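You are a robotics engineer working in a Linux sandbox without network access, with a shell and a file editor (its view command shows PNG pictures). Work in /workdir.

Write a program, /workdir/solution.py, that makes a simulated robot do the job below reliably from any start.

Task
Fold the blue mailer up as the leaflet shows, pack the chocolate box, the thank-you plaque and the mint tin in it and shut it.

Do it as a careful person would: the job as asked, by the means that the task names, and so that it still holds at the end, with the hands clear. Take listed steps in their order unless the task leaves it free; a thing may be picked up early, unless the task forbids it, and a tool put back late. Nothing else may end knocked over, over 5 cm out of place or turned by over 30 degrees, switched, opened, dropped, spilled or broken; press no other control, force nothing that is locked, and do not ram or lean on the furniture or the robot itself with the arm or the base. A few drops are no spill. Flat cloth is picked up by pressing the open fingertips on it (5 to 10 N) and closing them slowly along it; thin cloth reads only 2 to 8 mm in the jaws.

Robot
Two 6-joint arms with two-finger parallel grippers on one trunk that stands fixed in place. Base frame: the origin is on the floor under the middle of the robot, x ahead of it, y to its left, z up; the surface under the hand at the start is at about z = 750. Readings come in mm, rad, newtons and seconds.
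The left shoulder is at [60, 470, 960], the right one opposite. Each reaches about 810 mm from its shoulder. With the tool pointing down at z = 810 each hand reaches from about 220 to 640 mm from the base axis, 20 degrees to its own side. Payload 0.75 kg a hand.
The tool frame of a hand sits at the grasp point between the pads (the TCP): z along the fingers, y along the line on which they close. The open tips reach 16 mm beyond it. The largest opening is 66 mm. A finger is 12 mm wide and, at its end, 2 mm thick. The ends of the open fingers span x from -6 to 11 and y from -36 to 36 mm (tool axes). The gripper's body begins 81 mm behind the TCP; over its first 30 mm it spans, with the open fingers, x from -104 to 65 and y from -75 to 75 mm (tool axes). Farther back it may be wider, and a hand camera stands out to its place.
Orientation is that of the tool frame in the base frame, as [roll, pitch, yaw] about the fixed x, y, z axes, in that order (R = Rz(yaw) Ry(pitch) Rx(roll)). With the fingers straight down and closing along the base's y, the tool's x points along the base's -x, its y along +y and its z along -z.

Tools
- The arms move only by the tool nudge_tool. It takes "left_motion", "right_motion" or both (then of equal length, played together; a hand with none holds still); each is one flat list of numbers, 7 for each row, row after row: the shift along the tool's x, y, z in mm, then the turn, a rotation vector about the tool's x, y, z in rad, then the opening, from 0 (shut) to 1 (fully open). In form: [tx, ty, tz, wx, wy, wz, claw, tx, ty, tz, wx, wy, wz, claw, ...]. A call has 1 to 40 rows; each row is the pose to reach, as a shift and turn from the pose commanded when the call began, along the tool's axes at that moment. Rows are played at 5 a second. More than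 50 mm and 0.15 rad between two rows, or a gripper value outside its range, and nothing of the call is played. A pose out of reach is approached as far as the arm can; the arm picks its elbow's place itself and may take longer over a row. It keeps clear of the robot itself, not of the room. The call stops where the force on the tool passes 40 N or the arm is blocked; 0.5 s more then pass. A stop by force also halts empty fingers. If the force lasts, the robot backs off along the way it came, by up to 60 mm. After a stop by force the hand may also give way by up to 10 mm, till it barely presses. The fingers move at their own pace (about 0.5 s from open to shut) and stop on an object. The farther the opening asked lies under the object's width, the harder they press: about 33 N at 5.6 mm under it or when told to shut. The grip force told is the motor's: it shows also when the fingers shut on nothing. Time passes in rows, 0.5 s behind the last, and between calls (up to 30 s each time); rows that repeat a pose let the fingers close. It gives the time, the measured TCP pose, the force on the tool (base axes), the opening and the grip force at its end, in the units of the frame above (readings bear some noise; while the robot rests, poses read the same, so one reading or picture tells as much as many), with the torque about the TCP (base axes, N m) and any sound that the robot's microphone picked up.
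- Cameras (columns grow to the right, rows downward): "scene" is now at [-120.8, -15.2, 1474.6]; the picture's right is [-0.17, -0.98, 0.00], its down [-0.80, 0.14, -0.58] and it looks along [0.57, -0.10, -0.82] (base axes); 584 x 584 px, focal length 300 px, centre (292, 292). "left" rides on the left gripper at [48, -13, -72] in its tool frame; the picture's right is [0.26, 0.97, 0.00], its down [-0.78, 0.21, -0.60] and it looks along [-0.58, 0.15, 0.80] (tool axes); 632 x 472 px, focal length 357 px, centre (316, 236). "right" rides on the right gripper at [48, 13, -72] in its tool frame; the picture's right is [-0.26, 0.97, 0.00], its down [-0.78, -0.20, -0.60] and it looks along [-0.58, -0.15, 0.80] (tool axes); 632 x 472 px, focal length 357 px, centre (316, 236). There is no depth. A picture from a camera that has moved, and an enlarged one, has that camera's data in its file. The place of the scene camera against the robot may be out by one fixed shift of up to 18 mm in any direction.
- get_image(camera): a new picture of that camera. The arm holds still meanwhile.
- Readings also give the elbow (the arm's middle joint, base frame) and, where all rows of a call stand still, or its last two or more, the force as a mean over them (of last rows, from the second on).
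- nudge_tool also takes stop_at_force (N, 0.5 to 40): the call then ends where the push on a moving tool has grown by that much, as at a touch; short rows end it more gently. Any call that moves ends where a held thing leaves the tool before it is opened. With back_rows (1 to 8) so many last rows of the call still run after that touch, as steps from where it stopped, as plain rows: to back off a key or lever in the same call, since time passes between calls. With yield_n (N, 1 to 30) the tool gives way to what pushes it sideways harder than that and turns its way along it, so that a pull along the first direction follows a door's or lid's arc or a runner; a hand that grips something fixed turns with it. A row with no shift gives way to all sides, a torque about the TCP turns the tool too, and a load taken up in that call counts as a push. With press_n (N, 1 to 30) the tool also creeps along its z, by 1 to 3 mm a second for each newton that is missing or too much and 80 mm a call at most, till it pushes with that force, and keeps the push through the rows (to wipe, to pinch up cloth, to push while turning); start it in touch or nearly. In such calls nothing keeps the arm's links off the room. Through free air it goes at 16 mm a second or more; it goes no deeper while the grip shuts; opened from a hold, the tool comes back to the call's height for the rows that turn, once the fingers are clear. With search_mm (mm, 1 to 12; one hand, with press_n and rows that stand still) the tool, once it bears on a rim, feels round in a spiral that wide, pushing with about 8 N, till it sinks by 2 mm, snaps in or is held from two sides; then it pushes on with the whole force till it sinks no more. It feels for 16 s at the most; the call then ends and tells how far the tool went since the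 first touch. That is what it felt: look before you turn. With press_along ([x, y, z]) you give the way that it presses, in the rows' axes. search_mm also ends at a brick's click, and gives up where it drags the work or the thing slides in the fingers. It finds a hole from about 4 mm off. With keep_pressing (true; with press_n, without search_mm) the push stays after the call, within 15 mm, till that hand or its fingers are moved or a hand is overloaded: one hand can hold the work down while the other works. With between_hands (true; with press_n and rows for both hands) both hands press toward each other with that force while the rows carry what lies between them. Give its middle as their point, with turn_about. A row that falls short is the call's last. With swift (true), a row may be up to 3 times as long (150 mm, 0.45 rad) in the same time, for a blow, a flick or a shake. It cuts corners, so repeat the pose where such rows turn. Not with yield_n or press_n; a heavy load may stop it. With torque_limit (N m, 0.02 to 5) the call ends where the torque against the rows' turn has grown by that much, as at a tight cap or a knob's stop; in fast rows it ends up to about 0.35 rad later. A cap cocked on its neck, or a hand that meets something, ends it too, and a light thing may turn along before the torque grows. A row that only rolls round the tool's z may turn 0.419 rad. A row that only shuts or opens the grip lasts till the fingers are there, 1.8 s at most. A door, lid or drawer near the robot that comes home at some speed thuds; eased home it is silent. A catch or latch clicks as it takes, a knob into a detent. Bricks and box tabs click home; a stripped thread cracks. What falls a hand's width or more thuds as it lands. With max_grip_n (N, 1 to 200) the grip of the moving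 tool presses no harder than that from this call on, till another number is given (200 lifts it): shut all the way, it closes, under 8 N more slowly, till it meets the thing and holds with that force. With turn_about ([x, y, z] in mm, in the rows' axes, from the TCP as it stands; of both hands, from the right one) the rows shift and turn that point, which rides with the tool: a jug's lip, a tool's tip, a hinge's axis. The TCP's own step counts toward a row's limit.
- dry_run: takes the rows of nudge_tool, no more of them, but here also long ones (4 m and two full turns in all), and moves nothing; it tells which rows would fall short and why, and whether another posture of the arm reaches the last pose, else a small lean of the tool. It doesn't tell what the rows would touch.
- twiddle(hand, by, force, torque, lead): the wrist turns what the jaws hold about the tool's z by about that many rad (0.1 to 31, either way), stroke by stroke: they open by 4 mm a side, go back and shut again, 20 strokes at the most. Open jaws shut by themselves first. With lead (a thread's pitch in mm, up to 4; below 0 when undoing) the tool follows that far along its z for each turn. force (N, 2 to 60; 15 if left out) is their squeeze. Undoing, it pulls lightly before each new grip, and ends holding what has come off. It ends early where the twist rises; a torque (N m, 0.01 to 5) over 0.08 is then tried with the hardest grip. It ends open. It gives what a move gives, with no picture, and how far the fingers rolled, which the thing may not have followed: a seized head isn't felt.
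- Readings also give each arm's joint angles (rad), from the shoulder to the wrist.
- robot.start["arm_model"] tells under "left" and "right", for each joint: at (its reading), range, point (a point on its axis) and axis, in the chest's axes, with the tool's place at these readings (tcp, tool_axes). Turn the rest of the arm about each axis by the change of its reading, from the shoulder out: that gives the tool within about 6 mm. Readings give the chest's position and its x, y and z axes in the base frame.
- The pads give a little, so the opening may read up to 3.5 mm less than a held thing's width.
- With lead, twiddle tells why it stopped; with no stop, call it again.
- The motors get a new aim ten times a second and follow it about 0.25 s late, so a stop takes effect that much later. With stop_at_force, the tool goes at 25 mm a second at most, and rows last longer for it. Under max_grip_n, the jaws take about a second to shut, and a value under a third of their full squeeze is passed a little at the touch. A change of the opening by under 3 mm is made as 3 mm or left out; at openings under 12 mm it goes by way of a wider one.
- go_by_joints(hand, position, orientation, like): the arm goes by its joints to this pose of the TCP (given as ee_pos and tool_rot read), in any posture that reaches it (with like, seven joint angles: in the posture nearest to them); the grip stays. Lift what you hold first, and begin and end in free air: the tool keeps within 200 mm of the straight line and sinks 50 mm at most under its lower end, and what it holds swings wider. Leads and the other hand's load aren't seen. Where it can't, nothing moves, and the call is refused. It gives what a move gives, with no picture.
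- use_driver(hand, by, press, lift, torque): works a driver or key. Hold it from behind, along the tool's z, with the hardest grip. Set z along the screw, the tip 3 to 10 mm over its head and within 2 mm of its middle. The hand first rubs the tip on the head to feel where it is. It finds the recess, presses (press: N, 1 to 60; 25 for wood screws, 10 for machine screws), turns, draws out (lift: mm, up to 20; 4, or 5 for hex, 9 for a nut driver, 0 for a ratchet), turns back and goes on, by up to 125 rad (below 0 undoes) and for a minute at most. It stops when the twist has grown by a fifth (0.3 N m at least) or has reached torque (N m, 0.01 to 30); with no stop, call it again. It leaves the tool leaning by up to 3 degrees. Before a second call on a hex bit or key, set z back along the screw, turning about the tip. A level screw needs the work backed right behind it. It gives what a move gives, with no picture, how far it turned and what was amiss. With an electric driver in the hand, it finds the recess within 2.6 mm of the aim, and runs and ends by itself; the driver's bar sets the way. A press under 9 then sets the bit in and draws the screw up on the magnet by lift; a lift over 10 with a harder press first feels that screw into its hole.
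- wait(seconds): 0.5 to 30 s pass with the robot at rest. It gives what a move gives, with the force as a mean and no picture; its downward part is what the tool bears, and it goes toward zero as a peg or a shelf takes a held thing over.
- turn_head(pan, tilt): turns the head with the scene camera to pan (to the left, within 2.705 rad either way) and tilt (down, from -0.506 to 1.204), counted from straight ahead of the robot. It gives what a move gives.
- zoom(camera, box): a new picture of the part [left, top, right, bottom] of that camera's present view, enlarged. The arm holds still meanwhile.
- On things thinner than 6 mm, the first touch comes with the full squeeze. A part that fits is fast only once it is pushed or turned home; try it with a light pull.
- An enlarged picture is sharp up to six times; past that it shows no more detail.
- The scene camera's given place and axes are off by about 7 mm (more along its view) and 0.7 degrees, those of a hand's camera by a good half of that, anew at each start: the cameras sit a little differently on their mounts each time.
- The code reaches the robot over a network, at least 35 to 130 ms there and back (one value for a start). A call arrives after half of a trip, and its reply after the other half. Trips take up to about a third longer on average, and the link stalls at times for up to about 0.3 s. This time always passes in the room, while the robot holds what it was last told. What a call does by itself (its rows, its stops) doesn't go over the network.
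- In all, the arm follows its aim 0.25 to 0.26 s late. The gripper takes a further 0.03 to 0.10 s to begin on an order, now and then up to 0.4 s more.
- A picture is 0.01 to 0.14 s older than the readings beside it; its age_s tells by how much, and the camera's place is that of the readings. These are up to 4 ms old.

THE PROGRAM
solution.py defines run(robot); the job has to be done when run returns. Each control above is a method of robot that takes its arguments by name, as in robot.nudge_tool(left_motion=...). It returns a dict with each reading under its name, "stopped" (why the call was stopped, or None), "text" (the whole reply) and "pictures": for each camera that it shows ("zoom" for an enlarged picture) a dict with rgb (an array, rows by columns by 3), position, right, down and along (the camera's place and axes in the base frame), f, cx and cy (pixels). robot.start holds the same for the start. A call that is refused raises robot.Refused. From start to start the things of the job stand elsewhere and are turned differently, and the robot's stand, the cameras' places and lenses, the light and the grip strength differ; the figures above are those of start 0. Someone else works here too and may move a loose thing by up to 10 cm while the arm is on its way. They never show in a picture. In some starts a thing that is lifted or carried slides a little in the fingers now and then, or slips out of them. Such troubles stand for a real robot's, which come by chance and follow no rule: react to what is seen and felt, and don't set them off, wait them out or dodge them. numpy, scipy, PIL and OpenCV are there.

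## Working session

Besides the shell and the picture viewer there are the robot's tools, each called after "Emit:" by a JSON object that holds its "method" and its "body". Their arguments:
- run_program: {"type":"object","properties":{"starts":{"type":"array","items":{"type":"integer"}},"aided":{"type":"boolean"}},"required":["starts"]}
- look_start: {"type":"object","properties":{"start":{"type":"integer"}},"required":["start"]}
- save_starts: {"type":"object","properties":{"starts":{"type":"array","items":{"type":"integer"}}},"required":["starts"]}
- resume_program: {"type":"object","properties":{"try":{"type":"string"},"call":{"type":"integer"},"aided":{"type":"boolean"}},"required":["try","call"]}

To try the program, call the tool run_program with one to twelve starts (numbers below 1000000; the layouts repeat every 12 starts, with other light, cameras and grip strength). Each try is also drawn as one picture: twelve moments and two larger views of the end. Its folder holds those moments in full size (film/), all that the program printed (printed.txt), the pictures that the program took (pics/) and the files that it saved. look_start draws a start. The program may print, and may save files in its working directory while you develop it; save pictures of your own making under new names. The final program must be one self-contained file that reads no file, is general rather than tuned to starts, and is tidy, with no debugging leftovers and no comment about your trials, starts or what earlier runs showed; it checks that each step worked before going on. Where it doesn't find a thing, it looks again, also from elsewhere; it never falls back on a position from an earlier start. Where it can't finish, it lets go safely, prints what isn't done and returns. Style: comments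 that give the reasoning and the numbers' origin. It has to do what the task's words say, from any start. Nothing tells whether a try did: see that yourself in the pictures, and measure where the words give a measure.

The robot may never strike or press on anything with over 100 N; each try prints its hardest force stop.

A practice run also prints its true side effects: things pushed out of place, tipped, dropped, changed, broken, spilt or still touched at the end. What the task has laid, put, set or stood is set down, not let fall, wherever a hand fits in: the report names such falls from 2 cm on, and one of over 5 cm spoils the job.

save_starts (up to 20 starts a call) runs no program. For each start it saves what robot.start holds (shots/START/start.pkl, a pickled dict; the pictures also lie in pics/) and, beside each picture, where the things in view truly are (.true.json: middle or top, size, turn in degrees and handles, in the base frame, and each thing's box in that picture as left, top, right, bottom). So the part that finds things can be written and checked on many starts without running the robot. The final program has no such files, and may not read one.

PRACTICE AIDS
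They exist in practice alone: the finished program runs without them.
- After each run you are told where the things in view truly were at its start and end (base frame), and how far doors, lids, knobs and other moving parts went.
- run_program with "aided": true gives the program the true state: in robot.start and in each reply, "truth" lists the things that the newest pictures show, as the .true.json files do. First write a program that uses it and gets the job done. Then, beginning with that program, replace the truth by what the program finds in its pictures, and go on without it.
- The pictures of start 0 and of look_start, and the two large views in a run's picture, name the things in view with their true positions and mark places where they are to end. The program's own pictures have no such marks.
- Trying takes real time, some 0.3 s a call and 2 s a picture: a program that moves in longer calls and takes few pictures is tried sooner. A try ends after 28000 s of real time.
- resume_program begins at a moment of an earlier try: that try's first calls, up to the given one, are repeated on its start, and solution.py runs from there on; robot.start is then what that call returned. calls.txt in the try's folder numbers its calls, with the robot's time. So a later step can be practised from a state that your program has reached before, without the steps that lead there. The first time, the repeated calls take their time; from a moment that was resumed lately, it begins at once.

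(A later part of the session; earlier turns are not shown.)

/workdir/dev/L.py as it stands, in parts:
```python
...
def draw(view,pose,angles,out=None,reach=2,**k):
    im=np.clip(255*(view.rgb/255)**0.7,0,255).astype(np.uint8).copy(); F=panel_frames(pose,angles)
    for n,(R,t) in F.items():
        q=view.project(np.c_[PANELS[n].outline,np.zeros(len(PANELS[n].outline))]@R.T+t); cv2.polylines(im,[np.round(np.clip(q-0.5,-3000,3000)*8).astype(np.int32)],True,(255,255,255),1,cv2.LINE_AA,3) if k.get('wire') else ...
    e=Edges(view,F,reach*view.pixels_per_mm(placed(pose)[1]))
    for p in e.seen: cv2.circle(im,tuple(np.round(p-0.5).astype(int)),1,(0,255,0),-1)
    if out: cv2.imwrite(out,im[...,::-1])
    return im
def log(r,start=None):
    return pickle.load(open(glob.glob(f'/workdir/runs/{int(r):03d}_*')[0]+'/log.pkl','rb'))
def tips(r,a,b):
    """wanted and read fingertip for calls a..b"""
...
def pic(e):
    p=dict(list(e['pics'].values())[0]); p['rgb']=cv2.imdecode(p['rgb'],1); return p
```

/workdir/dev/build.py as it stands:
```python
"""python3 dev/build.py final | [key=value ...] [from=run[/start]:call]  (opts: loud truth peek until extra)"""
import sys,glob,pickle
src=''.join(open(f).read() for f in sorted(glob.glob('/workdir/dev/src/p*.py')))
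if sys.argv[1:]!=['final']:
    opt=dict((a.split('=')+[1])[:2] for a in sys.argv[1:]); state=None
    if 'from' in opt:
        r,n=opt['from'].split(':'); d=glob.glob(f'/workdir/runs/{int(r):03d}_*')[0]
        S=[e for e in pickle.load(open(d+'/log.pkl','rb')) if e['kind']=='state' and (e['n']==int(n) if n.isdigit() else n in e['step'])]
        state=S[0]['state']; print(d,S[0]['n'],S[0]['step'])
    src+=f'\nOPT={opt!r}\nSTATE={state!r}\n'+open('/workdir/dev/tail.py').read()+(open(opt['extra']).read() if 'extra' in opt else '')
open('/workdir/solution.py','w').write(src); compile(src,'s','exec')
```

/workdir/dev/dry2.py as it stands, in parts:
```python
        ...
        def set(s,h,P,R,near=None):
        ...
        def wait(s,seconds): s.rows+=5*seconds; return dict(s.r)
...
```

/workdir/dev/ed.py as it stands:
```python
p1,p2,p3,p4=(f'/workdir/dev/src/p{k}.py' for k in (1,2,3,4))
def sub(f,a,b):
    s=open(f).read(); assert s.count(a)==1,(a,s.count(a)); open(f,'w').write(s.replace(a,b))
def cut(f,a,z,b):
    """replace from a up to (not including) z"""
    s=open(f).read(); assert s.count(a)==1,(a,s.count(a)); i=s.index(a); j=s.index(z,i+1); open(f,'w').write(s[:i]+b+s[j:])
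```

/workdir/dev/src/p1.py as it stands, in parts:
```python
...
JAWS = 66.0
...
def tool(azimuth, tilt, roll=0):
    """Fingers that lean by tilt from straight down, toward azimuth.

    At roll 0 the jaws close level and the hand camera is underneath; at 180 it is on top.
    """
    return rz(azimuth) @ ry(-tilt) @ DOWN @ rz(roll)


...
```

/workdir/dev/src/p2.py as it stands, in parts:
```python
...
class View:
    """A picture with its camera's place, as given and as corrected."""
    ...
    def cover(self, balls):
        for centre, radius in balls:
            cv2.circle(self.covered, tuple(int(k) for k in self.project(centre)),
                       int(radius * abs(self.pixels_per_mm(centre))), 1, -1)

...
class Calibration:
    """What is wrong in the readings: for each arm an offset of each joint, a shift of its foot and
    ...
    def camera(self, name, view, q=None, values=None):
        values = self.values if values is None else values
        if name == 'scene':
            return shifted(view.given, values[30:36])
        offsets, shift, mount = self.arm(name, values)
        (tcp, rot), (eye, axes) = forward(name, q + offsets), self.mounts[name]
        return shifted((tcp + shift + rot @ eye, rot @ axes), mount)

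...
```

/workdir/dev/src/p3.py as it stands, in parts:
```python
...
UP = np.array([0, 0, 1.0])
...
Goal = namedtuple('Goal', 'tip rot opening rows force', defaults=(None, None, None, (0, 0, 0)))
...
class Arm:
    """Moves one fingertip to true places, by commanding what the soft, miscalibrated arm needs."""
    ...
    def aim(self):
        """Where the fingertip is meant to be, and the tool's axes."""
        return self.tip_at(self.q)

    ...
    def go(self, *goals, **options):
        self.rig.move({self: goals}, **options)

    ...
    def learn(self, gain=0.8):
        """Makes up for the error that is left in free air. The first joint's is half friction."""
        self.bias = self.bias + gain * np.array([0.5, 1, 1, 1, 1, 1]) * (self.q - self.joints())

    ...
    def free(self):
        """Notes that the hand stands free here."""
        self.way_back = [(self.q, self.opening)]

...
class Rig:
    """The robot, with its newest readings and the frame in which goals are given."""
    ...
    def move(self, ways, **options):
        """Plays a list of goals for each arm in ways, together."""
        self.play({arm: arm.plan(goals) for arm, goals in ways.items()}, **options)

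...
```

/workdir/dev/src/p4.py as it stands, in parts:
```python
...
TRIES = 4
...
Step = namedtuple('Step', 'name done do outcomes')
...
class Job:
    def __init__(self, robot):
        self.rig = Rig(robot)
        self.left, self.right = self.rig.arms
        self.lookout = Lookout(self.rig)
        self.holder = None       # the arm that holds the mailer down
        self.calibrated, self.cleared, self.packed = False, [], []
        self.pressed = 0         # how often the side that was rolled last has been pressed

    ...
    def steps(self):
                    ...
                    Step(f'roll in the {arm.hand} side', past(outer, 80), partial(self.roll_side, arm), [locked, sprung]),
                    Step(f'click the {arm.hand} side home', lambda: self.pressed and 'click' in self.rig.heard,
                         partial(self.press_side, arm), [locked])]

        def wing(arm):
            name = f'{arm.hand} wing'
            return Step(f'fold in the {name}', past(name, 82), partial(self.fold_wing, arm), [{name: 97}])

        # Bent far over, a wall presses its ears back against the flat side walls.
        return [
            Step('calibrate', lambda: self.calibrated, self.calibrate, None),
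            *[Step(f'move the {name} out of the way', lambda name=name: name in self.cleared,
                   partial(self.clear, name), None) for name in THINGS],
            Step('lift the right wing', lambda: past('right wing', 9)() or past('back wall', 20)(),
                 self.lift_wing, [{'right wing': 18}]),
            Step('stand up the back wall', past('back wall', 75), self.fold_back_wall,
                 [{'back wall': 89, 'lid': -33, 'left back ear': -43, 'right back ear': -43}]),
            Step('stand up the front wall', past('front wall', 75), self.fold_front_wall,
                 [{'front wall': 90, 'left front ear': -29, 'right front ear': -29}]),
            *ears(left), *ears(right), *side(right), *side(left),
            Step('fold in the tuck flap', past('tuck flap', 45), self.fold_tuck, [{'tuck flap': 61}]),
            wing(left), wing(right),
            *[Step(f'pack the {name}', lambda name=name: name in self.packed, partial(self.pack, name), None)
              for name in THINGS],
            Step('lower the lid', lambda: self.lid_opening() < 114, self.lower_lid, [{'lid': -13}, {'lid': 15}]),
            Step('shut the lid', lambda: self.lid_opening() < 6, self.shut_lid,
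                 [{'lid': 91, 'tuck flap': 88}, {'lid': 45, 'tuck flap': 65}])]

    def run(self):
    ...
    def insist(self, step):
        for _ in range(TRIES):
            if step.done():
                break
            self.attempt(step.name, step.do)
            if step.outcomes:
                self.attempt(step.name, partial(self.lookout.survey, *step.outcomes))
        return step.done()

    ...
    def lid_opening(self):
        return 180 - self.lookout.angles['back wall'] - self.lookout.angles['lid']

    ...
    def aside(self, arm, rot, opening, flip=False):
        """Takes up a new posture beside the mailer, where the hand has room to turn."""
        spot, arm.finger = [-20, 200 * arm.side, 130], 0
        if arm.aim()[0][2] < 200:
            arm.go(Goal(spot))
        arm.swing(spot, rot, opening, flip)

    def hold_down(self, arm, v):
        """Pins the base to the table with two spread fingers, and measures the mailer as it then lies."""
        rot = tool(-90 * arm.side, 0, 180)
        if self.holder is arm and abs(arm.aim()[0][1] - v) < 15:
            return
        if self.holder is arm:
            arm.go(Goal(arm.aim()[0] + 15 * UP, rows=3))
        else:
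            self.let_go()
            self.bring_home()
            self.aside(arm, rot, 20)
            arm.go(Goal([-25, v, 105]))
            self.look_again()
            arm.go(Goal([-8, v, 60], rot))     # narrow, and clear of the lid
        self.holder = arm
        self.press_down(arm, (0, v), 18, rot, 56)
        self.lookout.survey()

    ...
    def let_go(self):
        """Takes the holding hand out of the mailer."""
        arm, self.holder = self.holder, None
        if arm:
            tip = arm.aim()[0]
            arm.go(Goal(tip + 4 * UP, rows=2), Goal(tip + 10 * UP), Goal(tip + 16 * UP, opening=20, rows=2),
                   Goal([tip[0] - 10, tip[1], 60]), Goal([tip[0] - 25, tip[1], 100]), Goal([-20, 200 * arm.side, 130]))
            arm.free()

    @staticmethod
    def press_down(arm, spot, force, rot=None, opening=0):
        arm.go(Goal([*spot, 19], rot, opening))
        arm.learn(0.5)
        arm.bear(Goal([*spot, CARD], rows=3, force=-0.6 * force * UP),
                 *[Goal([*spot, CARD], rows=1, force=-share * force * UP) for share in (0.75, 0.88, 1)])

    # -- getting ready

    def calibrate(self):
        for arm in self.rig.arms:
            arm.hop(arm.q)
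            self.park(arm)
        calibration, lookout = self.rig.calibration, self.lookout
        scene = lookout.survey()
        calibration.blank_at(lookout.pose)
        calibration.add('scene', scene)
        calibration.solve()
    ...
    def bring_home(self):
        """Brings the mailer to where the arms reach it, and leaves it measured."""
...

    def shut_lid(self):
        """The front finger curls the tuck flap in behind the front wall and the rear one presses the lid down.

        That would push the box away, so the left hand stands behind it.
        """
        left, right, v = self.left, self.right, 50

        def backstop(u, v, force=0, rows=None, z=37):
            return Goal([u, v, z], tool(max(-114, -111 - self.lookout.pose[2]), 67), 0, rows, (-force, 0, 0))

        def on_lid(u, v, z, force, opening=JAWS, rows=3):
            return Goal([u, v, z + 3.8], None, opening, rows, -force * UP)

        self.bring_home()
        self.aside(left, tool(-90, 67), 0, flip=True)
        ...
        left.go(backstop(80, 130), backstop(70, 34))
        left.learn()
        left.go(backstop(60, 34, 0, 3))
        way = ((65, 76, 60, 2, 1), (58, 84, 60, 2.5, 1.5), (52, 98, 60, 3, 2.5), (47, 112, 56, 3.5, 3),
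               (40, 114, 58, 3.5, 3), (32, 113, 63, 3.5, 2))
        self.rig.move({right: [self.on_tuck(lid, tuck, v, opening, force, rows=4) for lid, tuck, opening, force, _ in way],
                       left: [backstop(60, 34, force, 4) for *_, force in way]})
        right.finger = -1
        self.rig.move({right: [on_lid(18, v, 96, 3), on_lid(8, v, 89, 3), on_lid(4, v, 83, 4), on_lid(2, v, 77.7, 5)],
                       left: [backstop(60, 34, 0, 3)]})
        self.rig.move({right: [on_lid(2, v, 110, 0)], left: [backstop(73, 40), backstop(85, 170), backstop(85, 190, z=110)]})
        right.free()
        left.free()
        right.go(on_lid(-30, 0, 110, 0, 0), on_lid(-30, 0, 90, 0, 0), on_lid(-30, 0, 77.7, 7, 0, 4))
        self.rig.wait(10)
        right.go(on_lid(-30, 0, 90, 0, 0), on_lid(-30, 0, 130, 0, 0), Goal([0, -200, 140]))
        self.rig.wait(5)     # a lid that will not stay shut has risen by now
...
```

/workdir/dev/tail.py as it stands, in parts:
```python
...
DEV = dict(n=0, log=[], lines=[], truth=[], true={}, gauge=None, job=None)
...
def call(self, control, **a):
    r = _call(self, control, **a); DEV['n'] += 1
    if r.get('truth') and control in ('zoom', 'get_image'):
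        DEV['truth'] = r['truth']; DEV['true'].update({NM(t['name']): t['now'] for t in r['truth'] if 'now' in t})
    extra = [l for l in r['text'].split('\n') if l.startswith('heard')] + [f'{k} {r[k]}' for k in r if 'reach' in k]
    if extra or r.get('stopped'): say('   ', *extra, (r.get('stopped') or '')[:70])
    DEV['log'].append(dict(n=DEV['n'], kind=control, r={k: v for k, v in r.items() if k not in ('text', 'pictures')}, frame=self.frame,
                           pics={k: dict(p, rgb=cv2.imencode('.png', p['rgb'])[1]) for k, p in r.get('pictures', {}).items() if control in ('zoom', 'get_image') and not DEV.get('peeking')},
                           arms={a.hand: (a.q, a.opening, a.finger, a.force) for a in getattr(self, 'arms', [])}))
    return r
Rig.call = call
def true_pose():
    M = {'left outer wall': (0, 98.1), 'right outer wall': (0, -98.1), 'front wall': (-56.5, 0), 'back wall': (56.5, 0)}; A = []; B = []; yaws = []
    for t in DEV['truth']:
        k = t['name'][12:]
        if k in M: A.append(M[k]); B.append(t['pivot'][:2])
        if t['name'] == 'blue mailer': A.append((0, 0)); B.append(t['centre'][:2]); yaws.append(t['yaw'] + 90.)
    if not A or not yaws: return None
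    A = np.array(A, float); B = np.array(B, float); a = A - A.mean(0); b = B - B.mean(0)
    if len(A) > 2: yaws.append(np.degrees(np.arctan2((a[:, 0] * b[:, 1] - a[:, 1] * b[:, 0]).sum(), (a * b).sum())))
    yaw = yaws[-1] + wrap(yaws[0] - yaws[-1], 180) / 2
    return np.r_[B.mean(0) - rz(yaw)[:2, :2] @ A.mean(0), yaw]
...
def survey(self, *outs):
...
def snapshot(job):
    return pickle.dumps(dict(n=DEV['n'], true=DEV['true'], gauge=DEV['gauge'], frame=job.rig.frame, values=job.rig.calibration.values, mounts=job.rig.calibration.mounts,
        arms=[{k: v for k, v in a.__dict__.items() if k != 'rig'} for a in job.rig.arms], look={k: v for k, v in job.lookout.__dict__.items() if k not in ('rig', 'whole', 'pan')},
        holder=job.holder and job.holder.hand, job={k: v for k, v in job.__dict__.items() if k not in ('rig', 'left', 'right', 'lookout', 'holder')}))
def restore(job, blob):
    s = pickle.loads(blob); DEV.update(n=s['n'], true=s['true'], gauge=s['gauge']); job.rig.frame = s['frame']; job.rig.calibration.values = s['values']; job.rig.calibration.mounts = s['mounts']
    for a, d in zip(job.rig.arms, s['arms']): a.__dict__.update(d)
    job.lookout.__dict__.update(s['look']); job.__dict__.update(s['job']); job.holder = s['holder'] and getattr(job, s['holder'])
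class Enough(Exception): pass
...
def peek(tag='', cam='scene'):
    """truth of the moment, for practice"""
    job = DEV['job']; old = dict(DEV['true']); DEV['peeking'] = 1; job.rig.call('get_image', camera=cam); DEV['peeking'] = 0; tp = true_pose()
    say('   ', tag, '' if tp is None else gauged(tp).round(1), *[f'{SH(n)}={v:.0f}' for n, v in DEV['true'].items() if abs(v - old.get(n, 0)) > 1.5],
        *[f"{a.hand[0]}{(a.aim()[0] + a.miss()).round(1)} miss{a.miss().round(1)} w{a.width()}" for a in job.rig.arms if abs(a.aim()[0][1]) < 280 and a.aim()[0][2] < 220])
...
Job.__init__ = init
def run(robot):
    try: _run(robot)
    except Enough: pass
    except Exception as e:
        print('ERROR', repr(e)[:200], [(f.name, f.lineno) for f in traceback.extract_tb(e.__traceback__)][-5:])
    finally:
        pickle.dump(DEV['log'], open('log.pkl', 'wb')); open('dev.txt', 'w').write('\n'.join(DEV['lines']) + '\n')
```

```bash
cd /workdir && python3 - <<'E'
exec(open('/workdir/dev/ed.py').read())
sub(p4,"""            Step('shut the lid', lambda: self.lid_opening() < 6, self.shut_lid,
                 [{'lid': 91, 'tuck flap': 88}, {'lid': 45, 'tuck flap': 65}])]
""","""            Step('tuck the lid in', lambda: self.lid_opening() < 15, self.tuck_lid, shut),
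            Step('press the lid shut', lambda: self.lid_pressed and self.lid_opening() < 6, self.press_lid, shut)]
""")
sub(p4,"""        # Bent far over, a wall presses its ears back against the flat side walls.
""","""        shut = [{'lid': 91, 'tuck flap': 88}, {'lid': 45, 'tuck flap': 65}]
        # Bent far over, a wall presses its ears back against the flat side walls.
""")
sub(p4,"""        self.pressed = 0  ""","""        self.lid_pressed = False
        self.pressed = 0  """)
sub(p4,"    def shut_lid(self):","""    @staticmethod
    def on_lid(u, v, z, force=0, opening=None, rows=3):
        return Goal([u, v, z + 3.8], None, opening, rows, -force * UP)

    def leave_lid(self):
        \"\"\"Goes straight up first, so that a lid which springs open does not take the box along.\"\"\"
        tip = self.right.aim()[0]
        self.right.go(Goal([*tip[:2], 110], opening=0, rows=4), Goal([*tip[:2], 220]), Goal([0, -200, 190]))

    def tuck_lid(self):""")
sub(p4,"""        def on_lid(u, v, z, force, opening=JAWS, rows=3):
            return Goal([u, v, z + 3.8], None, opening, rows, -force * UP)

""","")
cut(p4,"        self.rig.move({right: [on_lid(18,","def run(robot):",'''        way = ((18, 96, 3), (8, 89, 3), (4, 83, 4), (2, 77.7, 5))
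        self.rig.move({right: [self.on_lid(u, v, z, force, JAWS) for u, z, force in way], left: [backstop(60, 34, 0, 3)]})
        left.go(backstop(73, 40), backstop(85, 170), backstop(85, 190, z=110))
        left.free()
        self.leave_lid()

    def press_lid(self):
        """Holds the lid's front edge down till its creases have set."""
        right = self.right
        self.lookout.survey()
        self.aside(right, tool(90, 50), 0)
        right.go(self.on_lid(-30, -100, 125, rows=None), self.on_lid(-30, 0, 125, rows=None), self.on_lid(-30, 0, 100))
        right.learn(0.5)
        right.go(self.on_lid(-30, 0, 77.7, 7, rows=4))
        self.rig.wait(10)
        self.leave_lid()
        self.rig.wait(5)     # a lid that will not stay shut has risen by now
        self.lid_pressed = True


''')
sub(p4,"""        for _ in range(TRIES):
            self.lookout.survey()
            pose, angles = self.lookout.pose, self.lookout.angles
""","""        self.let_go()
        for _ in range(TRIES):
            self.lookout.survey()
            pose, angles = self.lookout.pose, self.lookout.angles
""")
sub(p4,"""            self.let_go()
            self.bring_home()
            self.aside(arm, rot, 20)""","""            self.bring_home()
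            self.aside(arm, rot, 20)""")
t='/workdir/dev/tail.py'
sub(t,"arms={a.hand: (a.q, a.opening, a.finger, a.force) for a in getattr(self, 'arms', [])}))","arms={a.hand: (a.q, a.opening, a.finger, a.force) for a in getattr(self, 'arms', [])},\n                           servo={a.hand: (a.trail, a.bias, getattr(a, 'told', None)) for a in getattr(self, 'arms', [])}))")
sub(t,"def true_pose():","""_command = Arm.command
def command(self, *a):
    self.told = _command(self, *a); return self.told
Arm.command = command
def true_pose():""")
sub(t,"holder=job.holder and job.holder.hand,","holder=job.holder and job.holder.hand, heard=job.rig.heard,")
sub(t,"job.holder = s['holder'] and getattr(job, s['holder'])","job.holder = s['holder'] and getattr(job, s['holder']); job.rig.heard = s.get('heard', 'click'); job.pressed = s['job'].get('pressed', 1)")
E
cat dev/dry2.py | sed -n 10,50p; python3 dev/dry2.py 2>&1 | tail -12 | cut -c1-150; python3 dev/build.py from=62:398
```

```text
    P=np.concatenate(out); return P[np.unique(np.round(P/(step*0.7)),axis=0,return_index=True)[1]]
FING=surf(np.r_[grid((-1.4,8.6),(0,2),(15.4,)),grid((-21,21.5),(4,23.5),(-33,)),grid((-27,27),(5.7,25.5),(-50,)),grid((-19,19),(5,26),(-72,))])
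FIX=np.r_[surf(grid((-19,19),(-75,75),(-72,-97))),surf(grid((-32,32),(-36,36),(-97,-215))),surf(grid((-108,-65),(-22,22),(-135,-93))),surf(grid((-65,-30),(-14,14),(-135,-105)))]
CAM=surf(grid((41,59),(-9,9),(-91,-73)))
def cloud(h,P,R,w): return np.r_[FIX,CAM+[0,-13*SIDE[h],0],FING+[0,w/2,0],(FING+[0,w/2,0])*[1,-1,1]]@R.T+P
def dry(k,off,verbose=False):
    start=pickle.load(open(f'/workdir/shots/{k}/start.pkl','rb'))
    t=json.load(open(glob.glob(f'/workdir/shots/{k}/pics/*scene.true.json')[0])); t=t if isinstance(t,list) else t.get('things',t)
    W={x['name']:np.array([*x['centre'][:2],x['yaw']+(90 if 'mailer' in x['name'] else 0)],float) for x in t if 'now' not in x and 'centre' in x}
    rep={}; cur={'step':'','swing':False}
    def note(key,val,low=True):
        d=rep.setdefault(cur['step'],{}); d[key]=(min if low else max)(d.get(key,val),val)
    class Fake:
        class Refused(Exception): pass
        def __init__(s):
            s.r=dict(start,text='heard: click',stopped=None); s.start=dict(s.r); s.calls=s.rows=s.pics=0
            s.q={h:qread(start,h) for h in HANDS}; s.cmd={h:forward(h,s.q[h]) for h in HANDS}; s.w={h:66 for h in HANDS}; s.hold={h:0 for h in HANDS}
        def set(s,h,P,R,near=None):
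            s.cmd[h]=(P,R); q=inverse(h,P,R,s.q[h] if near is None else near)
            note('dq',np.degrees(np.abs(q-s.q[h]).max()) if near is None else 0,False); s.q[h]=q
            note('span',np.linalg.norm(P-R[:,2]*WRIST_TO_TCP-shoulder(h)),False); note('limit',np.degrees(np.minimum(q-JOINT_MIN,JOINT_MAX-q).min()))
            P,R=forward(h,q+SAG); s.r[h+'_ee_pos']=P; s.r[h+'_tool_rot']=Rotation.from_matrix(R).as_euler('xyz'); s.r[h+'_joint angles']=np.insert(q*JOINT_SIGN[h],2,0)
            s.r[h+'_width']=max(s.w[h],s.hold[h])
            if verbose:
                C=cloud(h,P,R,s.r[h+'_width']); o=OTHER[h]
                note('hands',cKDTree(C).query(cloud(o,*forward(o,s.q[o]),s.w[o])[::3])[0].min())
                note('deck',np.hypot(np.maximum(C[:,0]-DECK_X,0),np.maximum(C[:,2]-DECK_Z,0)).min()); note('ymax',np.abs(C[:,1]).max(),False)
                if cur['swing']:
                    d=[np.hypot(np.maximum(PANELS[n].outside((C-o)@r),0),((C-o)@r)[:,2]).min() for n,(r,o) in panel_frames(W['blue mailer'],job.lookout.angles).items()]
                    note('swing',min(min(d),C[:,2].min()-TABLE-(17 if 0 else 0)))
        def nudge_tool(s,**k):
            s.calls+=1; c0=dict(s.cmd); M={h:np.reshape(k[h+'_motion'],(-1,7)) for h in HANDS if h+'_motion' in k}
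            for i in range(len(list(M.values())[0])):
                s.rows+=1
                for h in M:
                    r=M[h][i]; P,R=c0[h][0]+c0[h][1]@r[:3],c0[h][1]@rotmat(r[3:6])
                    assert np.linalg.norm(P-s.cmd[h][0])<50 and turn_between(R,s.cmd[h][1])<0.15 and 0<=r[6]<=1
                    s.w[h]=66*r[6]; s.set(h,P,R)
            return dict(s.r)
        def go_by_joints(s,hand,position,orientation,like):
            s.calls+=1; s.set(hand,np.array(position),Rotation.from_euler('xyz',orientation).as_matrix(),np.delete(like,2)*JOINT_SIGN[hand]); return dict(s.r)
0 [15.8  0.   8.9] undone [] 351 calls 3406.0 rows 105 pics
1 [ 7.9 13.7  8.9] undone [] 351 calls 3409.0 rows 105 pics
2 [-7.9 13.7  8.9] undone [] 352 calls 3365.0 rows 105 pics
3 [-15.8   0.    8.9] undone [] 351 calls 3392.0 rows 105 pics
4 [ -7.9 -13.7   8.9] undone [] 351 calls 3383.0 rows 105 pics
5 [  7.9 -13.7   8.9] undone [] 350 calls 3390.0 rows 105 pics
6 [13.7  7.9 -3.9] undone [] 350 calls 3388.0 rows 105 pics
7 [ 0.  15.8 -3.9] undone [] 351 calls 3381.0 rows 105 pics
8 [-13.7   7.9  -3.9] undone [] 352 calls 3377.0 rows 105 pics
9 [-13.7  -7.9  -3.9] undone [] 350 calls 3378.0 rows 105 pics
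10 [ -0.  -15.8  -3.9] undone [] 351 calls 3390.0 rows 105 pics
11 [13.7 -7.9 -3.9] undone [] 349 calls 3360.0 rows 105 pics
/workdir/runs/062_start3 398 lower the lid
```

Emit:
{"method": "resume_program", "body": {"try": "062_start3", "call": 398, "aided": true}}

```text
start 3: the program ran to its end; ended at 1042 s after 63 calls; force stops 1, the hardest at 40 N; side effects: none; picture: runs/067_start3/film.png
truly, at the start (base frame, mm): blue mailer middle [313.0, -18.0, 751.0], turned -123.0 degrees; chocolate box middle [460.0, 370.0, 758.0], turned -89.0 degrees; blue mailer inside top [316.0, -20.0, 753.0], turned -123.0 degrees; thank-you plaque middle [322.0, -264.0, 758.0], turned -87.0 degrees; mint tin middle [516.0, -340.0, 758.0], turned -76.0 degrees; blue mailer left outer wall middle [387.0, 96.0, 751.0], turned to -0.0 degrees (shut 90.0, open 0.0); blue mailer left front ear middle [300.0, 133.0, 751.0], turned to -0.0 degrees (shut 90.0, open 0.0); blue mailer left wall top middle [409.0, 130.0, 751.0], turned to 0.0 degrees (shut 90.0, open 0.0); blue mailer left inner wall middle [431.0, 164.0, 751.0], turned to 0.0 degrees (shut 90.0, open 0.0); blue mailer front wall middle [234.0, 33.0, 751.0], turned to -0.0 degrees (shut 90.0, open 0.0); blue mailer left back ear middle [456.0, 33.0, 751.0], turned to 0.0 degrees (shut 90.0, open 0.0); blue mailer back wall middle [392.0, -69.0, 751.0], turned to -0.0 degrees (shut 90.0, open 0.0); blue mailer left lid wing middle [531.0, -23.0, 751.0], turned to 0.0 degrees (shut 90.0, open 0.0); blue mailer right back ear middle [325.0, -169.0, 751.0], turned to 0.0 degrees (shut 90.0, open 0.0); blue mailer lid middle [469.0, -119.0, 751.0], turned to -0.0 degrees (shut 90.0, open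 0.0); blue mailer right outer wall middle [239.0, -132.0, 751.0], turned to -0.0 degrees (shut 90.0, open 0.0)
truly, at the end (base frame, mm): blue mailer middle [526.0, 171.0, 751.0], turned -123.0 degrees; chocolate box middle [531.0, 182.0, 761.0], turned -122.0 degrees; thank-you plaque middle [522.0, 170.0, 778.0], turned -122.0 degrees; mint tin middle [521.0, 171.0, 794.0], turned -121.0 degrees; blue mailer tuck flap middle [530.0, 168.0, 950.0], turned to 48.9 degrees (shut 90.0, open 0.0); blue mailer front wall middle [479.0, 201.0, 789.0], turned to 90.4 degrees (shut 90.0, open 0.0); blue mailer left lid wing middle [591.0, 234.0, 873.0], turned to 85.9 degrees (shut 90.0, open 0.0); blue mailer left wall top middle [578.0, 250.0, 827.0], turned to 88.1 degrees (shut 90.0, open 0.0); blue mailer left inner wall middle [576.0, 247.0, 790.0], turned to 91.4 degrees (shut 90.0, open 0.0); blue mailer left outer wall middle [580.0, 253.0, 789.0], turned to 89.6 degrees (shut 90.0, open 0.0); blue mailer lid middle [565.0, 145.0, 880.0], turned to 14.2 degrees (shut 90.0, open 0.0); blue mailer right lid wing middle [497.0, 90.0, 873.0], turned to 98.6 degrees (shut 90.0, open 0.0); blue mailer right front ear middle [448.0, 108.0, 787.0], turned to 89.5 degrees (shut 90.0, open 0.0); blue mailer right wall top middle [474.0, 91.0, 827.0], turned to 78.4 degrees (shut 90.0, open 0.0); blue mailer right inner wall middle [476.0, 94.0, 791.0], turned to 100.9 degrees (shut 90.0, open 0.0); mailer leaflet middle [700.0, 347.0, 883.0], turned -78.0 degrees
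truly, parts that move: blue mailer left outer wall turns from 90 (shut) to 0 (open) degrees: -0 at the start, -0 to 89.6 on the way, 89.6 at the end; blue mailer left front ear turns from 90 (shut) to 0 (open) degrees: -0 at the start, -0 to 89.5 on the way, 89.5 at the end; blue mailer left wall top turns from 90 (shut) to 0 (open) degrees: 0 at the start, 0 to 88.7 on the way, 88.1 at the end; blue mailer left inner wall turns from 90 (shut) to 0 (open) degrees: 0 at the start, 0 to 91.4 on the way, 91.4 at the end; blue mailer front wall turns from 90 (shut) to 0 (open) degrees: -0 at the start, -0 to 91 on the way, 90.4 at the end; blue mailer left back ear turns from 90 (shut) to 0 (open) degrees: 0 at the start, 0 to 0 on the way, 0 at the end; blue mailer back wall turns from 90 (shut) to 0 (open) degrees: -0 at the start, -0 to 91 on the way, 88.4 at the end; blue mailer left lid wing turns from 90 (shut) to 0 (open) degrees: 0 at the start, 0 to 116.3 on the way, 85.9 at the end
press the lid shut: stopped in row 10 (right hand): the force on the tool passed its limit at 40 N (the readings are from after the stop); the commanded pose is now the measured one
press the lid shut: the right arm cannot reach that far
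Not done: press the lid shut.
```

```bash
cd /workdir && cut -c1-250 runs/067_start3/dev.txt | head -30;  python3 -c "
exec(open('/workdir/dev/L.py').read())
tips(67,400,440)" | grep -v "0. 0. 0.\] w 0"
```

```text
398 LOWER THE LID t=878
401   at [396.6 -16.1   5.1] err [-1.   0.5 -0.2] 3 looks
409   at [396.1 -17.6   5.1] err [-1.1 -0.9 -0. ] lid=11/5 
409 TUCK THE LID IN t=901
410   at [396.  -17.6   5.1] err [-1.1 -0.9 -0. ] 
426   at [440.6 -16.3  -2.7] err [-0.6 -2.8 -0. ] lid=82/52 tf=80/49 2 looks
426 PRESS THE LID SHUT t=942
427   at [440.4 -16.2  -2.7] err [-0.8 -2.7 -0. ] lid=83/52 tf=80/49 
436   at [442.5  62.3 -15.2] err [-0.7 -1.3 -0.1] lid=37/42 tf=52/49 2 looks
436 PRESS THE LID SHUT t=973
437   at [442.4  62.2 -15.2] err [-0.8 -1.3 -0.1] 
446   at [475.8 125.9 -29.8] err [-0.4 -0.7 -0. ] lid=37/40 tf=53/48 2 looks
446 PRESS THE LID SHUT t=1004
447   at [476.1 126.4 -29.8] err [-0.1 -0.2  0. ] 
450     stopped in row 10 (right hand): the force on the tool passed its limit
450   TROUBLE stopped in row 10 (right hand): the force on the tool passed its limit at 40 N (the readin [('press_lid', 1614), ('go', 757)]
453   at [508.  166.  -27.3] err [-1.2 -0.5 -0.2] lid=36/37 tf=45/43 2 looks
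453 PRESS THE LID SHUT t=1018
454   at [508.1 166.1 -27.3] err [-1.1 -0.5 -0.2] 
456   TROUBLE the right arm cannot reach that far [('press_lid', 1614), ('go', 757)]
457   at [508.1 166.1 -27.3] err [-1.1 -0.5 -0.2] lid=36/36 tf=44/43 
405 r [-28. -50. 167.] miss [ 0.9 -0.6  1.9] [-0.1 -0.3 -0.1] F [ 0.  0. -1.] w 0 0.0
406 r [-28. -50. 167.] miss [ 0.3 -0.5  1.1] [-0.  -0.2 -0.1] F [ 0.  0. -1.] w 0 0.0
418 r [ -0.  50. 190.] miss [ 0.1 -2.  -6.5] [-1.  -0.2  0.4] F [-0.  0. -2.] w 60 59.7
421 r [-40.  50. 102.] miss [-6.7  7.  -1.4] [-0.   0.6  0.3] F [ 3.  0. -1.] w 63 62.8
422 r [ 2. 50. 82.] miss [ 6.1 -0.6  3.6] [ 0.1 -1.5  0.3] F [ 0.  0. -5.] w 66 65.5
431 r [-30.   0.  82.] miss [-3.8 -3.3 -6.8] [-1.3 -0.5  1.1] F [ 0.  0. -7.] w 0 0.0
432 r [-30.   0.  82.] miss [-3.1 -3.3 -7.6] [-1.5 -0.6  1. ] F [ 0.  0. -7.] w 0 0.0
```

```bash
cd /workdir && cat >> dev/L.py <<'E'
def sview(L,s,n=None):
    C=Calibration(); C.values=s['values']
    e=[e for e in L if e.get('pics') and e['n']==(n or s['n']) and e['kind']=='zoom'][0]
    v=View(pic(e)); v.eye,v.axes=C.camera('scene',v); v.cover(s['balls']); return v
def show(r,*ns,wire=1):
    L=log(r); ims=[]
    for n in ns:
        s=[s for s in L if s['kind']=='survey' and s['n']>=n][0]; v=sview(L,s,n)
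        ims.append(draw(v,s['pose'],s['angles'],None,wire=wire)[...,::-1])
    cv2.imwrite('/tmp/m.png',np.hstack(ims))
E
python3 -c "
exec(open('/workdir/dev/L.py').read())
show(67,426,436); tips(67,411,425)"; grep -n "def shut" -A30 dev/mot1.py | tail -60
```

```text
411 l [134. 402. 160.] miss [-2.1  0.3 -4.1] [0.2 0.7 0.2] F [0. 0. 0.] w 0 0.0
413 l [-20. 200. 130.] miss [-2.4  1.3 -2.2] [0.4 0.3 0. ] F [0. 0. 0.] w 0 0.0
414 l [ 80. 170.  60.] miss [-2.1  1.1 -4.8] [ 0.2  0.4 -0.1] F [0. 0. 0.] w 0 0.0
415 r [ -20. -200.  130.] miss [-1.3 -2.4 -2.1] [-0.4 -0.1  0.3] F [0. 0. 0.] w 0 0.0
418 r [ -0.  50. 190.] miss [ 0.1 -2.  -6.5] [-1.  -0.2  0.4] F [-0.  0. -2.] w 60 59.7
419 l [70. 34. 37.] miss [-4.8  1.2 -6.6] [ 0.5  0.2 -0.3] F [0. 0. 0.] w 0 0.0
420 l [60. 34. 37.] miss [ 2.7  1.8 -3.5] [0.4 0.7 0.3] F [0. 0. 0.] w 0 0.0
421 r [-40.  50. 102.] miss [-6.7  7.  -1.4] [-0.   0.6  0.3] F [ 3.  0. -1.] w 63 62.8
422 r [ 2. 50. 82.] miss [ 6.1 -0.6  3.6] [ 0.1 -1.5  0.3] F [ 0.  0. -5.] w 66 65.5
423 l [ 85. 190. 110.] miss [ 0.5  0.9 -1.3] [-0.1  0.1 -0.1] F [0. 0. 0.] w 0 0.0
424 r [  -0. -200.  190.] miss [ 1.9 -1.9  1.2] [-0.2 -0.4 -0.2] F [0. 0. 0.] w 0 0.0
467-    def P(e,th,w,n=3,out=0,F=0):
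468-        e,a=np.radians([e,th-e]); K=np.array([57.5-107*np.cos(e),V,76.3+107*np.sin(e)]); nn=np.array([-np.sin(a),0,np.cos(a)])
469-        return (K+d*np.array([-np.cos(a),0,-np.sin(a)])+(1.4+out)*nn+[0,0,3.8],R,w/66,n,-F*nn)
470-    D.run(**{o:D.jway(o,[-38,so*150,110],RH,0)+[([-38,so*91,96],RH,0)]}); D.learn(o,gain=0.8)
471-    D.run(**{o:[([-38,so*91,80.5],RH,0,4,[0,0,-14])]}); D.show('hold',[o])
472-    T=P(130,60,60,out=35)[0]
473-    D.run(**{h:D.jway(h,[T[0],s*170,T[2]],R,60/66)+[P(130,60,60,None,35)]}); D.learn(h); scene_ang(D,'behind',[h])
474-    for way in ([P(128,62,60,F=1),P(114,66,60,F=2),P(100,68,60,F=2)],[P(88,70,60,F=2),P(75,72,60,F=2)],[P(65,76,60,F=2),P(58,84,60,F=2.5)],[P(52,98,60,F=3)],[P(47,112,56,F=3.5)],[P(40,114,58,F=3.5)],[P(32,113,63,F=3.5)]):
475-        D.run(**{h:way}); scene_ang(D,'',[h]); D.show('',[h])
476-    D.view([0,0,70],150)
477:def shut(D,h='right',o='left',d=36,V=-12):
478-    s=SIDE[h]; so=SIDE[o]; D.fing[o]=0; D.bias[o]*=0; D.bias[h]*=0
479-    RH=tool(o,-90*so,68,-90*so); RT=lambda e:tool(h,-s*np.interp(e,[70,120],[90,60]),50); R=RT(0); D.fing[h]=-s
480-    def P(e,th,w,n=3,out=0,F=0):
481-        R=RT(e); e,a=np.radians([e,th-e]); K=np.array([57.5-107*np.cos(e),V,76.3+107*np.sin(e)]); nn=np.array([-np.sin(a),0,np.cos(a)])
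482-        return (K+d*np.array([-np.cos(a),0,-np.sin(a)])+(1.4+out)*nn+[0,0,3.8],R,w/66,n,-F*nn)
483-    D.run(**{o:D.jway(o,[-38,so*150,110],RH,0)+[([-38,so*91,96],RH,0)]}); D.learn(o,gain=0.8)
484-    D.run(**{o:[([-38,so*91,80.5],RH,0,4,[0,0,-14])]}); D.show('hold',[o])
485-    T=P(130,60,0,out=35)[0]
486-    D.run(**{h:D.jway(h,[T[0],s*170,T[2]],RT(130),0)+[P(130,60,0,None,35)]}); D.learn(h); scene_ang(D,'behind',[h])
487-    for way in ([P(128,62,0,F=1),P(114,66,0,F=2),P(100,68,20,F=2)],[P(88,70,40,F=2),P(75,72,60,F=2)],[P(65,76,60,F=2),P(58,84,60,F=2.5)],[P(52,98,60,F=3)],[P(47,112,56,F=3.5)],[P(40,114,58,F=3.5)],[P(32,113,63,F=3.5)]):
488-        D.run(**{h:way}); scene_ang(D,'',[h]); D.show('',[h])
489-    D.view([0,0,70],150)
490:def shut(D,h='right',d=36,V=-5):
491-    s=SIDE[h]; D.bias[h]*=0
492-    RT=lambda e:tool(h,-s*np.interp(e,[70,120],[90,60]),50); R=RT(0); D.fing[h]=-s
493-    def P(e,th,w,n=3,out=0,F=0):
494-        R=RT(e); e,a=np.radians([e,th-e]); K=np.array([57.5-107*np.cos(e),V,76.3+107*np.sin(e)]); nn=np.array([-np.sin(a),0,np.cos(a)])
495-        return (K+d*np.array([-np.cos(a),0,-np.sin(a)])+(1.4+out)*nn+[0,0,3.8],R,w/66,n,-F*nn)
496-    T=P(130,60,0,out=35)[0]
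497-    D.run(**{h:D.jway(h,[T[0],s*170,T[2]],RT(130),0)+[P(130,60,0,None,35)]}); D.learn(h); scene_ang(D,'behind',[h])
498-    for way in ([P(128,62,0,F=1),P(114,66,0,F=2),P(100,68,20,F=2)],[P(88,70,40,F=2),P(75,72,60,F=2)],[P(65,76,60,F=2),P(58,84,60,F=2.5)],[P(52,98,60,F=3)],[P(47,110,58,F=3.5)],[P(40,111,60,F=3.5)],[P(32,109,66,F=3.5)]):
499-        D.run(**{h:way}); scene_ang(D,'',[h])
500-    D.fing[h]=s; A=lambda u,z,F,c=1,n=3:([u,V,z+3.8],R,c,n,[0,0,-F])
501-    D.run(**{h:[A(18,96,3),A(8,89,3)]}); scene_ang(D,'',[h])
502-    D.run(**{h:[A(4,83,4),A(2,77.7,5)]}); scene_ang(D,'down',[h]); D.show('',[h])
503-    D.run(**{h:[A(2,110,0)]}); scene_ang(D,'off',[h]); D.call('wait',seconds=3); scene_ang(D,'off',[h])
504-    D.run(**{h:[A(-30,110,0,0),A(-30,90,0,0),A(-30,77.7,7,0,4)]}); scene_ang(D,'press',[h]); D.show('',[h]); D.call('wait',seconds=10)
505-    D.run(**{h:[A(-30,90,0,0),A(-30,130,0,0),([0,s*200,140],R,0)]}); scene_ang(D,'off',[]); D.call('wait',seconds=30); D.view([0,0,70],150); scene_ang(D,'off',[])
506:def shut(D,h='right',o='left',d=36,V=50):
507-    s=SIDE[h]; so=-s; D.bias[h]*=0; D.bias[o]*=0; D.fing[o]=0
508-    RT=lambda e:tool(h,-s*np.interp(e,[70,120],[90,50]),50); R=RT(0); D.fing[h]=-s
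509-    def P(e,th,w,n=3,out=0,F=0):
510-        R=RT(e); e,a=np.radians([e,th-e]); K=np.array([57.5-107*np.cos(e),so*V,76.3+107*np.sin(e)]); nn=np.array([-np.sin(a),0,np.cos(a)])
511-        return (K+d*np.array([-np.cos(a),0,-np.sin(a)])+(1.4+out)*nn+[0,0,3.8],R,w/66,n,-F*nn)
512-    RB=tool(o,-114*so,67); B=lambda u,v,F=0,n=None,z=30:([u,so*v,z],RB,0,n,[-F,0,0])
513-    T=P(130,60,0,out=35)[0]
514-    D.run(**{o:D.jway(o,*B(80,170,z=60)[:3],flip=True)})
515-    D.run(**{h:D.jway(h,[T[0],s*170,T[2]],RT(130),0)+[P(130,60,0,None,35)]}); D.learn(h); scene_ang(D,'behind',[h])
516-    D.run(**{h:[P(128,62,0,F=1),P(114,66,0,F=2),P(100,68,20,F=2),P(88,70,40,F=2),P(78,72,60,F=2)]}); scene_ang(D,'',[h])
517-    D.run(**{o:[B(80,130),B(72,30)]}); D.learn(o,gain=0.8); D.run(**{o:[B(60,30,0,3)]}); scene_ang(D,'backstop',[o]); D.show('',[o])
518-    for way,F in (([P(65,76,60,F=2),P(58,84,60,F=2.5)],1.5),([P(52,98,60,F=3)],2.5),([P(47,112,56,F=3.5)],3),([P(40,114,58,F=3.5)],3),([P(32,113,63,F=3.5)],2)):
519-        D.run(**{h:way,o:[B(60,30,F,3)]}); scene_ang(D,'')
520-    D.fing[h]=s; A=lambda u,z,F,c=1,n=3:([u,so*V,z+3.8],R,c,n,[0,0,-F])
521-    D.run(**{h:[A(18,96,3),A(8,89,3)],o:[B(60,30,0,3)]}); scene_ang(D,'',[h])
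522-    D.run(**{h:[A(4,83,4),A(2,77.7,5)]}); scene_ang(D,'down',[h]); D.show('',[h])
523-    D.run(**{h:[A(2,110,0)],o:[B(75,35),B(85,170),B(85,190,z=90)]}); scene_ang(D,'off',[h]); D.call('wait',seconds=3); scene_ang(D,'off',[h])
524-    V=0
525-    D.run(**{h:[A(-30,110,0,0),A(-30,90,0,0),A(-30,77.7,7,0,4)]}); scene_ang(D,'press',[h]); D.show('',[h]); D.call('wait',seconds=10)
526-    D.run(**{h:[A(-30,90,0,0),A(-30,130,0,0),([0,s*200,140],R,0)]}); scene_ang(D,'off',[]); D.call('wait',seconds=30); D.view([0,0,70],150); scene_ang(D,'off',[])
```

View /tmp/m.png

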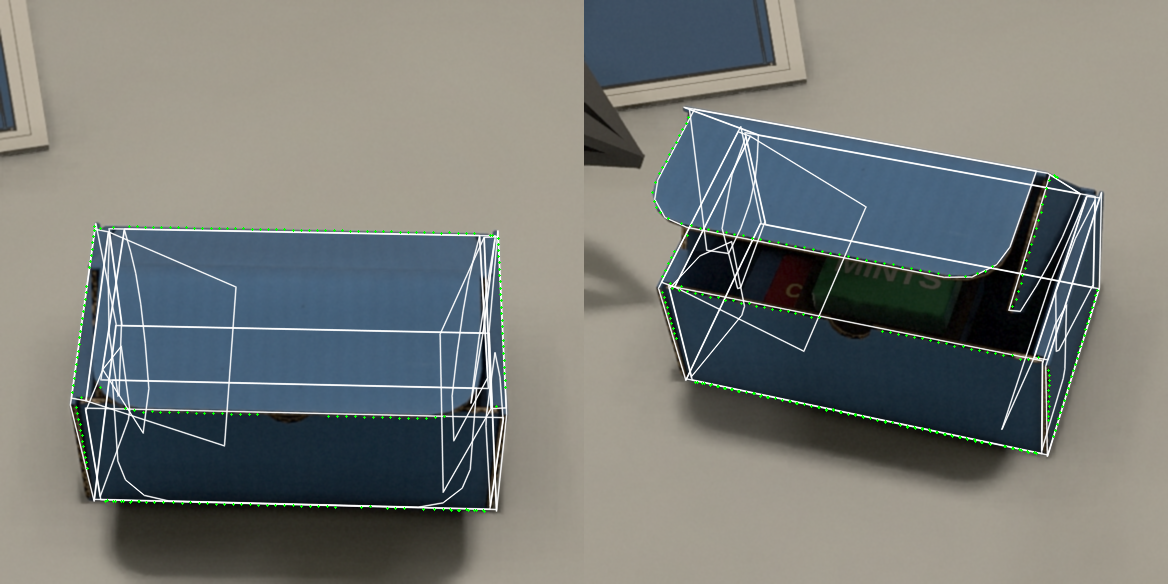

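```bash
cd /workdir && cat > /tmp/x.py <<'E'
_play2 = Rig.play
def play2(self, plans, **o):
    n = max(map(len, plans.values()))
    if len(plans)==2:
        for k in range(0, n, 2):
            _play2(self, {a: p[k:k+2] or p[-1:] for a, p in plans.items()}, **o)
            peek(k)
    else:
        _play2(self, plans, **o)
        if DEV['n']>416: peek('one')
Rig.play = play2
E
python3 dev/build.py from=67:409 until=press extra=/tmp/x.py
```

```text
/workdir/runs/067_start3 409 tuck the lid in
```

Emit:
{"method": "resume_program", "body": {"try": "067_start3", "call": 409, "aided": true}}

```text
start 3: the program ran to its end; ended at 958 s after 61 calls; force stops 0; side effects: none; picture: runs/068_start3/film.png
truly, at the start (base frame, mm): blue mailer middle [313.0, -18.0, 751.0], turned -123.0 degrees; chocolate box middle [460.0, 370.0, 758.0], turned -89.0 degrees; blue mailer inside top [316.0, -20.0, 753.0], turned -123.0 degrees; thank-you plaque middle [322.0, -264.0, 758.0], turned -87.0 degrees; mint tin middle [516.0, -340.0, 758.0], turned -76.0 degrees; blue mailer left outer wall middle [387.0, 96.0, 751.0], turned to -0.0 degrees (shut 90.0, open 0.0); blue mailer left front ear middle [300.0, 133.0, 751.0], turned to -0.0 degrees (shut 90.0, open 0.0); blue mailer left wall top middle [409.0, 130.0, 751.0], turned to 0.0 degrees (shut 90.0, open 0.0); blue mailer left inner wall middle [431.0, 164.0, 751.0], turned to 0.0 degrees (shut 90.0, open 0.0); blue mailer front wall middle [234.0, 33.0, 751.0], turned to -0.0 degrees (shut 90.0, open 0.0); blue mailer left back ear middle [456.0, 33.0, 751.0], turned to 0.0 degrees (shut 90.0, open 0.0); blue mailer back wall middle [392.0, -69.0, 751.0], turned to -0.0 degrees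 (shut 90.0, open 0.0); blue mailer left lid wing middle [531.0, -23.0, 751.0], turned to 0.0 degrees (shut 90.0, open 0.0); blue mailer right back ear middle [325.0, -169.0, 751.0], turned to 0.0 degrees (shut 90.0, open 0.0); blue mailer lid middle [469.0, -119.0, 751.0], turned to -0.0 degrees (shut 90.0, open 0.0); blue mailer right outer wall middle [239.0, -132.0, 751.0], turned to -0.0 degrees (shut 90.0, open 0.0)
truly, at the end (base frame, mm): blue mailer middle [446.0, -14.0, 751.0], turned -89.0 degrees; blue mailer left wall top middle [444.0, 81.0, 827.0], turned to 88.0 degrees (shut 90.0, open 0.0); blue mailer left lid wing middle [440.0, 73.0, 836.0], turned to 89.2 degrees (shut 90.0, open 0.0); blue mailer left outer wall middle [444.0, 85.0, 789.0], turned to 89.6 degrees (shut 90.0, open 0.0); blue mailer left inner wall middle [444.0, 78.0, 790.0], turned to 91.5 degrees (shut 90.0, open 0.0); blue mailer left front ear middle [414.0, 81.0, 787.0], turned to 89.5 degrees (shut 90.0, open 0.0); blue mailer right wall top middle [448.0, -109.0, 827.0], turned to 78.5 degrees (shut 90.0, open 0.0); blue mailer right lid wing middle [444.0, -97.0, 836.0], turned to 98.7 degrees (shut 90.0, open 0.0); blue mailer lid middle [457.0, -14.0, 859.0], turned to 53.5 degrees (shut 90.0, open 0.0); blue mailer right outer wall middle [448.0, -112.0, 789.0], turned to 89.7 degrees (shut 90.0, open 0.0); blue mailer right front ear middle [418.0, -110.0, 787.0], turned to 89.5 degrees (shut 90.0, open 0.0); blue mailer right inner wall middle [448.0, -105.0, 791.0], turned to 100.9 degrees (shut 90.0, open 0.0); blue mailer back wall middle [502.0, -13.0, 789.0], turned to 90.5 degrees (shut 90.0, open 0.0); blue mailer tuck flap middle [380.0, -15.0, 883.0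], turned to 49.3 degrees (shut 90.0, open 0.0); blue mailer front wall middle [390.0, -15.0, 789.0], turned to 91.0 degrees (shut 90.0, open 0.0); mailer leaflet middle [695.0, 345.0, 883.0], turned -79.0 degrees
truly, parts that move: blue mailer left outer wall turns from 90 (shut) to 0 (open) degrees: -0 at the start, -0 to 89.6 on the way, 89.6 at the end; blue mailer left front ear turns from 90 (shut) to 0 (open) degrees: -0 at the start, -0 to 89.5 on the way, 89.5 at the end; blue mailer left wall top turns from 90 (shut) to 0 (open) degrees: 0 at the start, 0 to 88.7 on the way, 88 at the end; blue mailer left inner wall turns from 90 (shut) to 0 (open) degrees: 0 at the start, 0 to 91.5 on the way, 91.5 at the end; blue mailer front wall turns from 90 (shut) to 0 (open) degrees: -0 at the start, -0 to 91 on the way, 91 at the end; blue mailer left back ear turns from 90 (shut) to 0 (open) degrees: 0 at the start, 0 to 0 on the way, 0 at the end; blue mailer back wall turns from 90 (shut) to 0 (open) degrees: -0 at the start, -0 to 91 on the way, 90.5 at the end; blue mailer left lid wing turns from 90 (shut) to 0 (open) degrees: 0 at the start, 0 to 89.2 on the way, 89.2 at the end
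```

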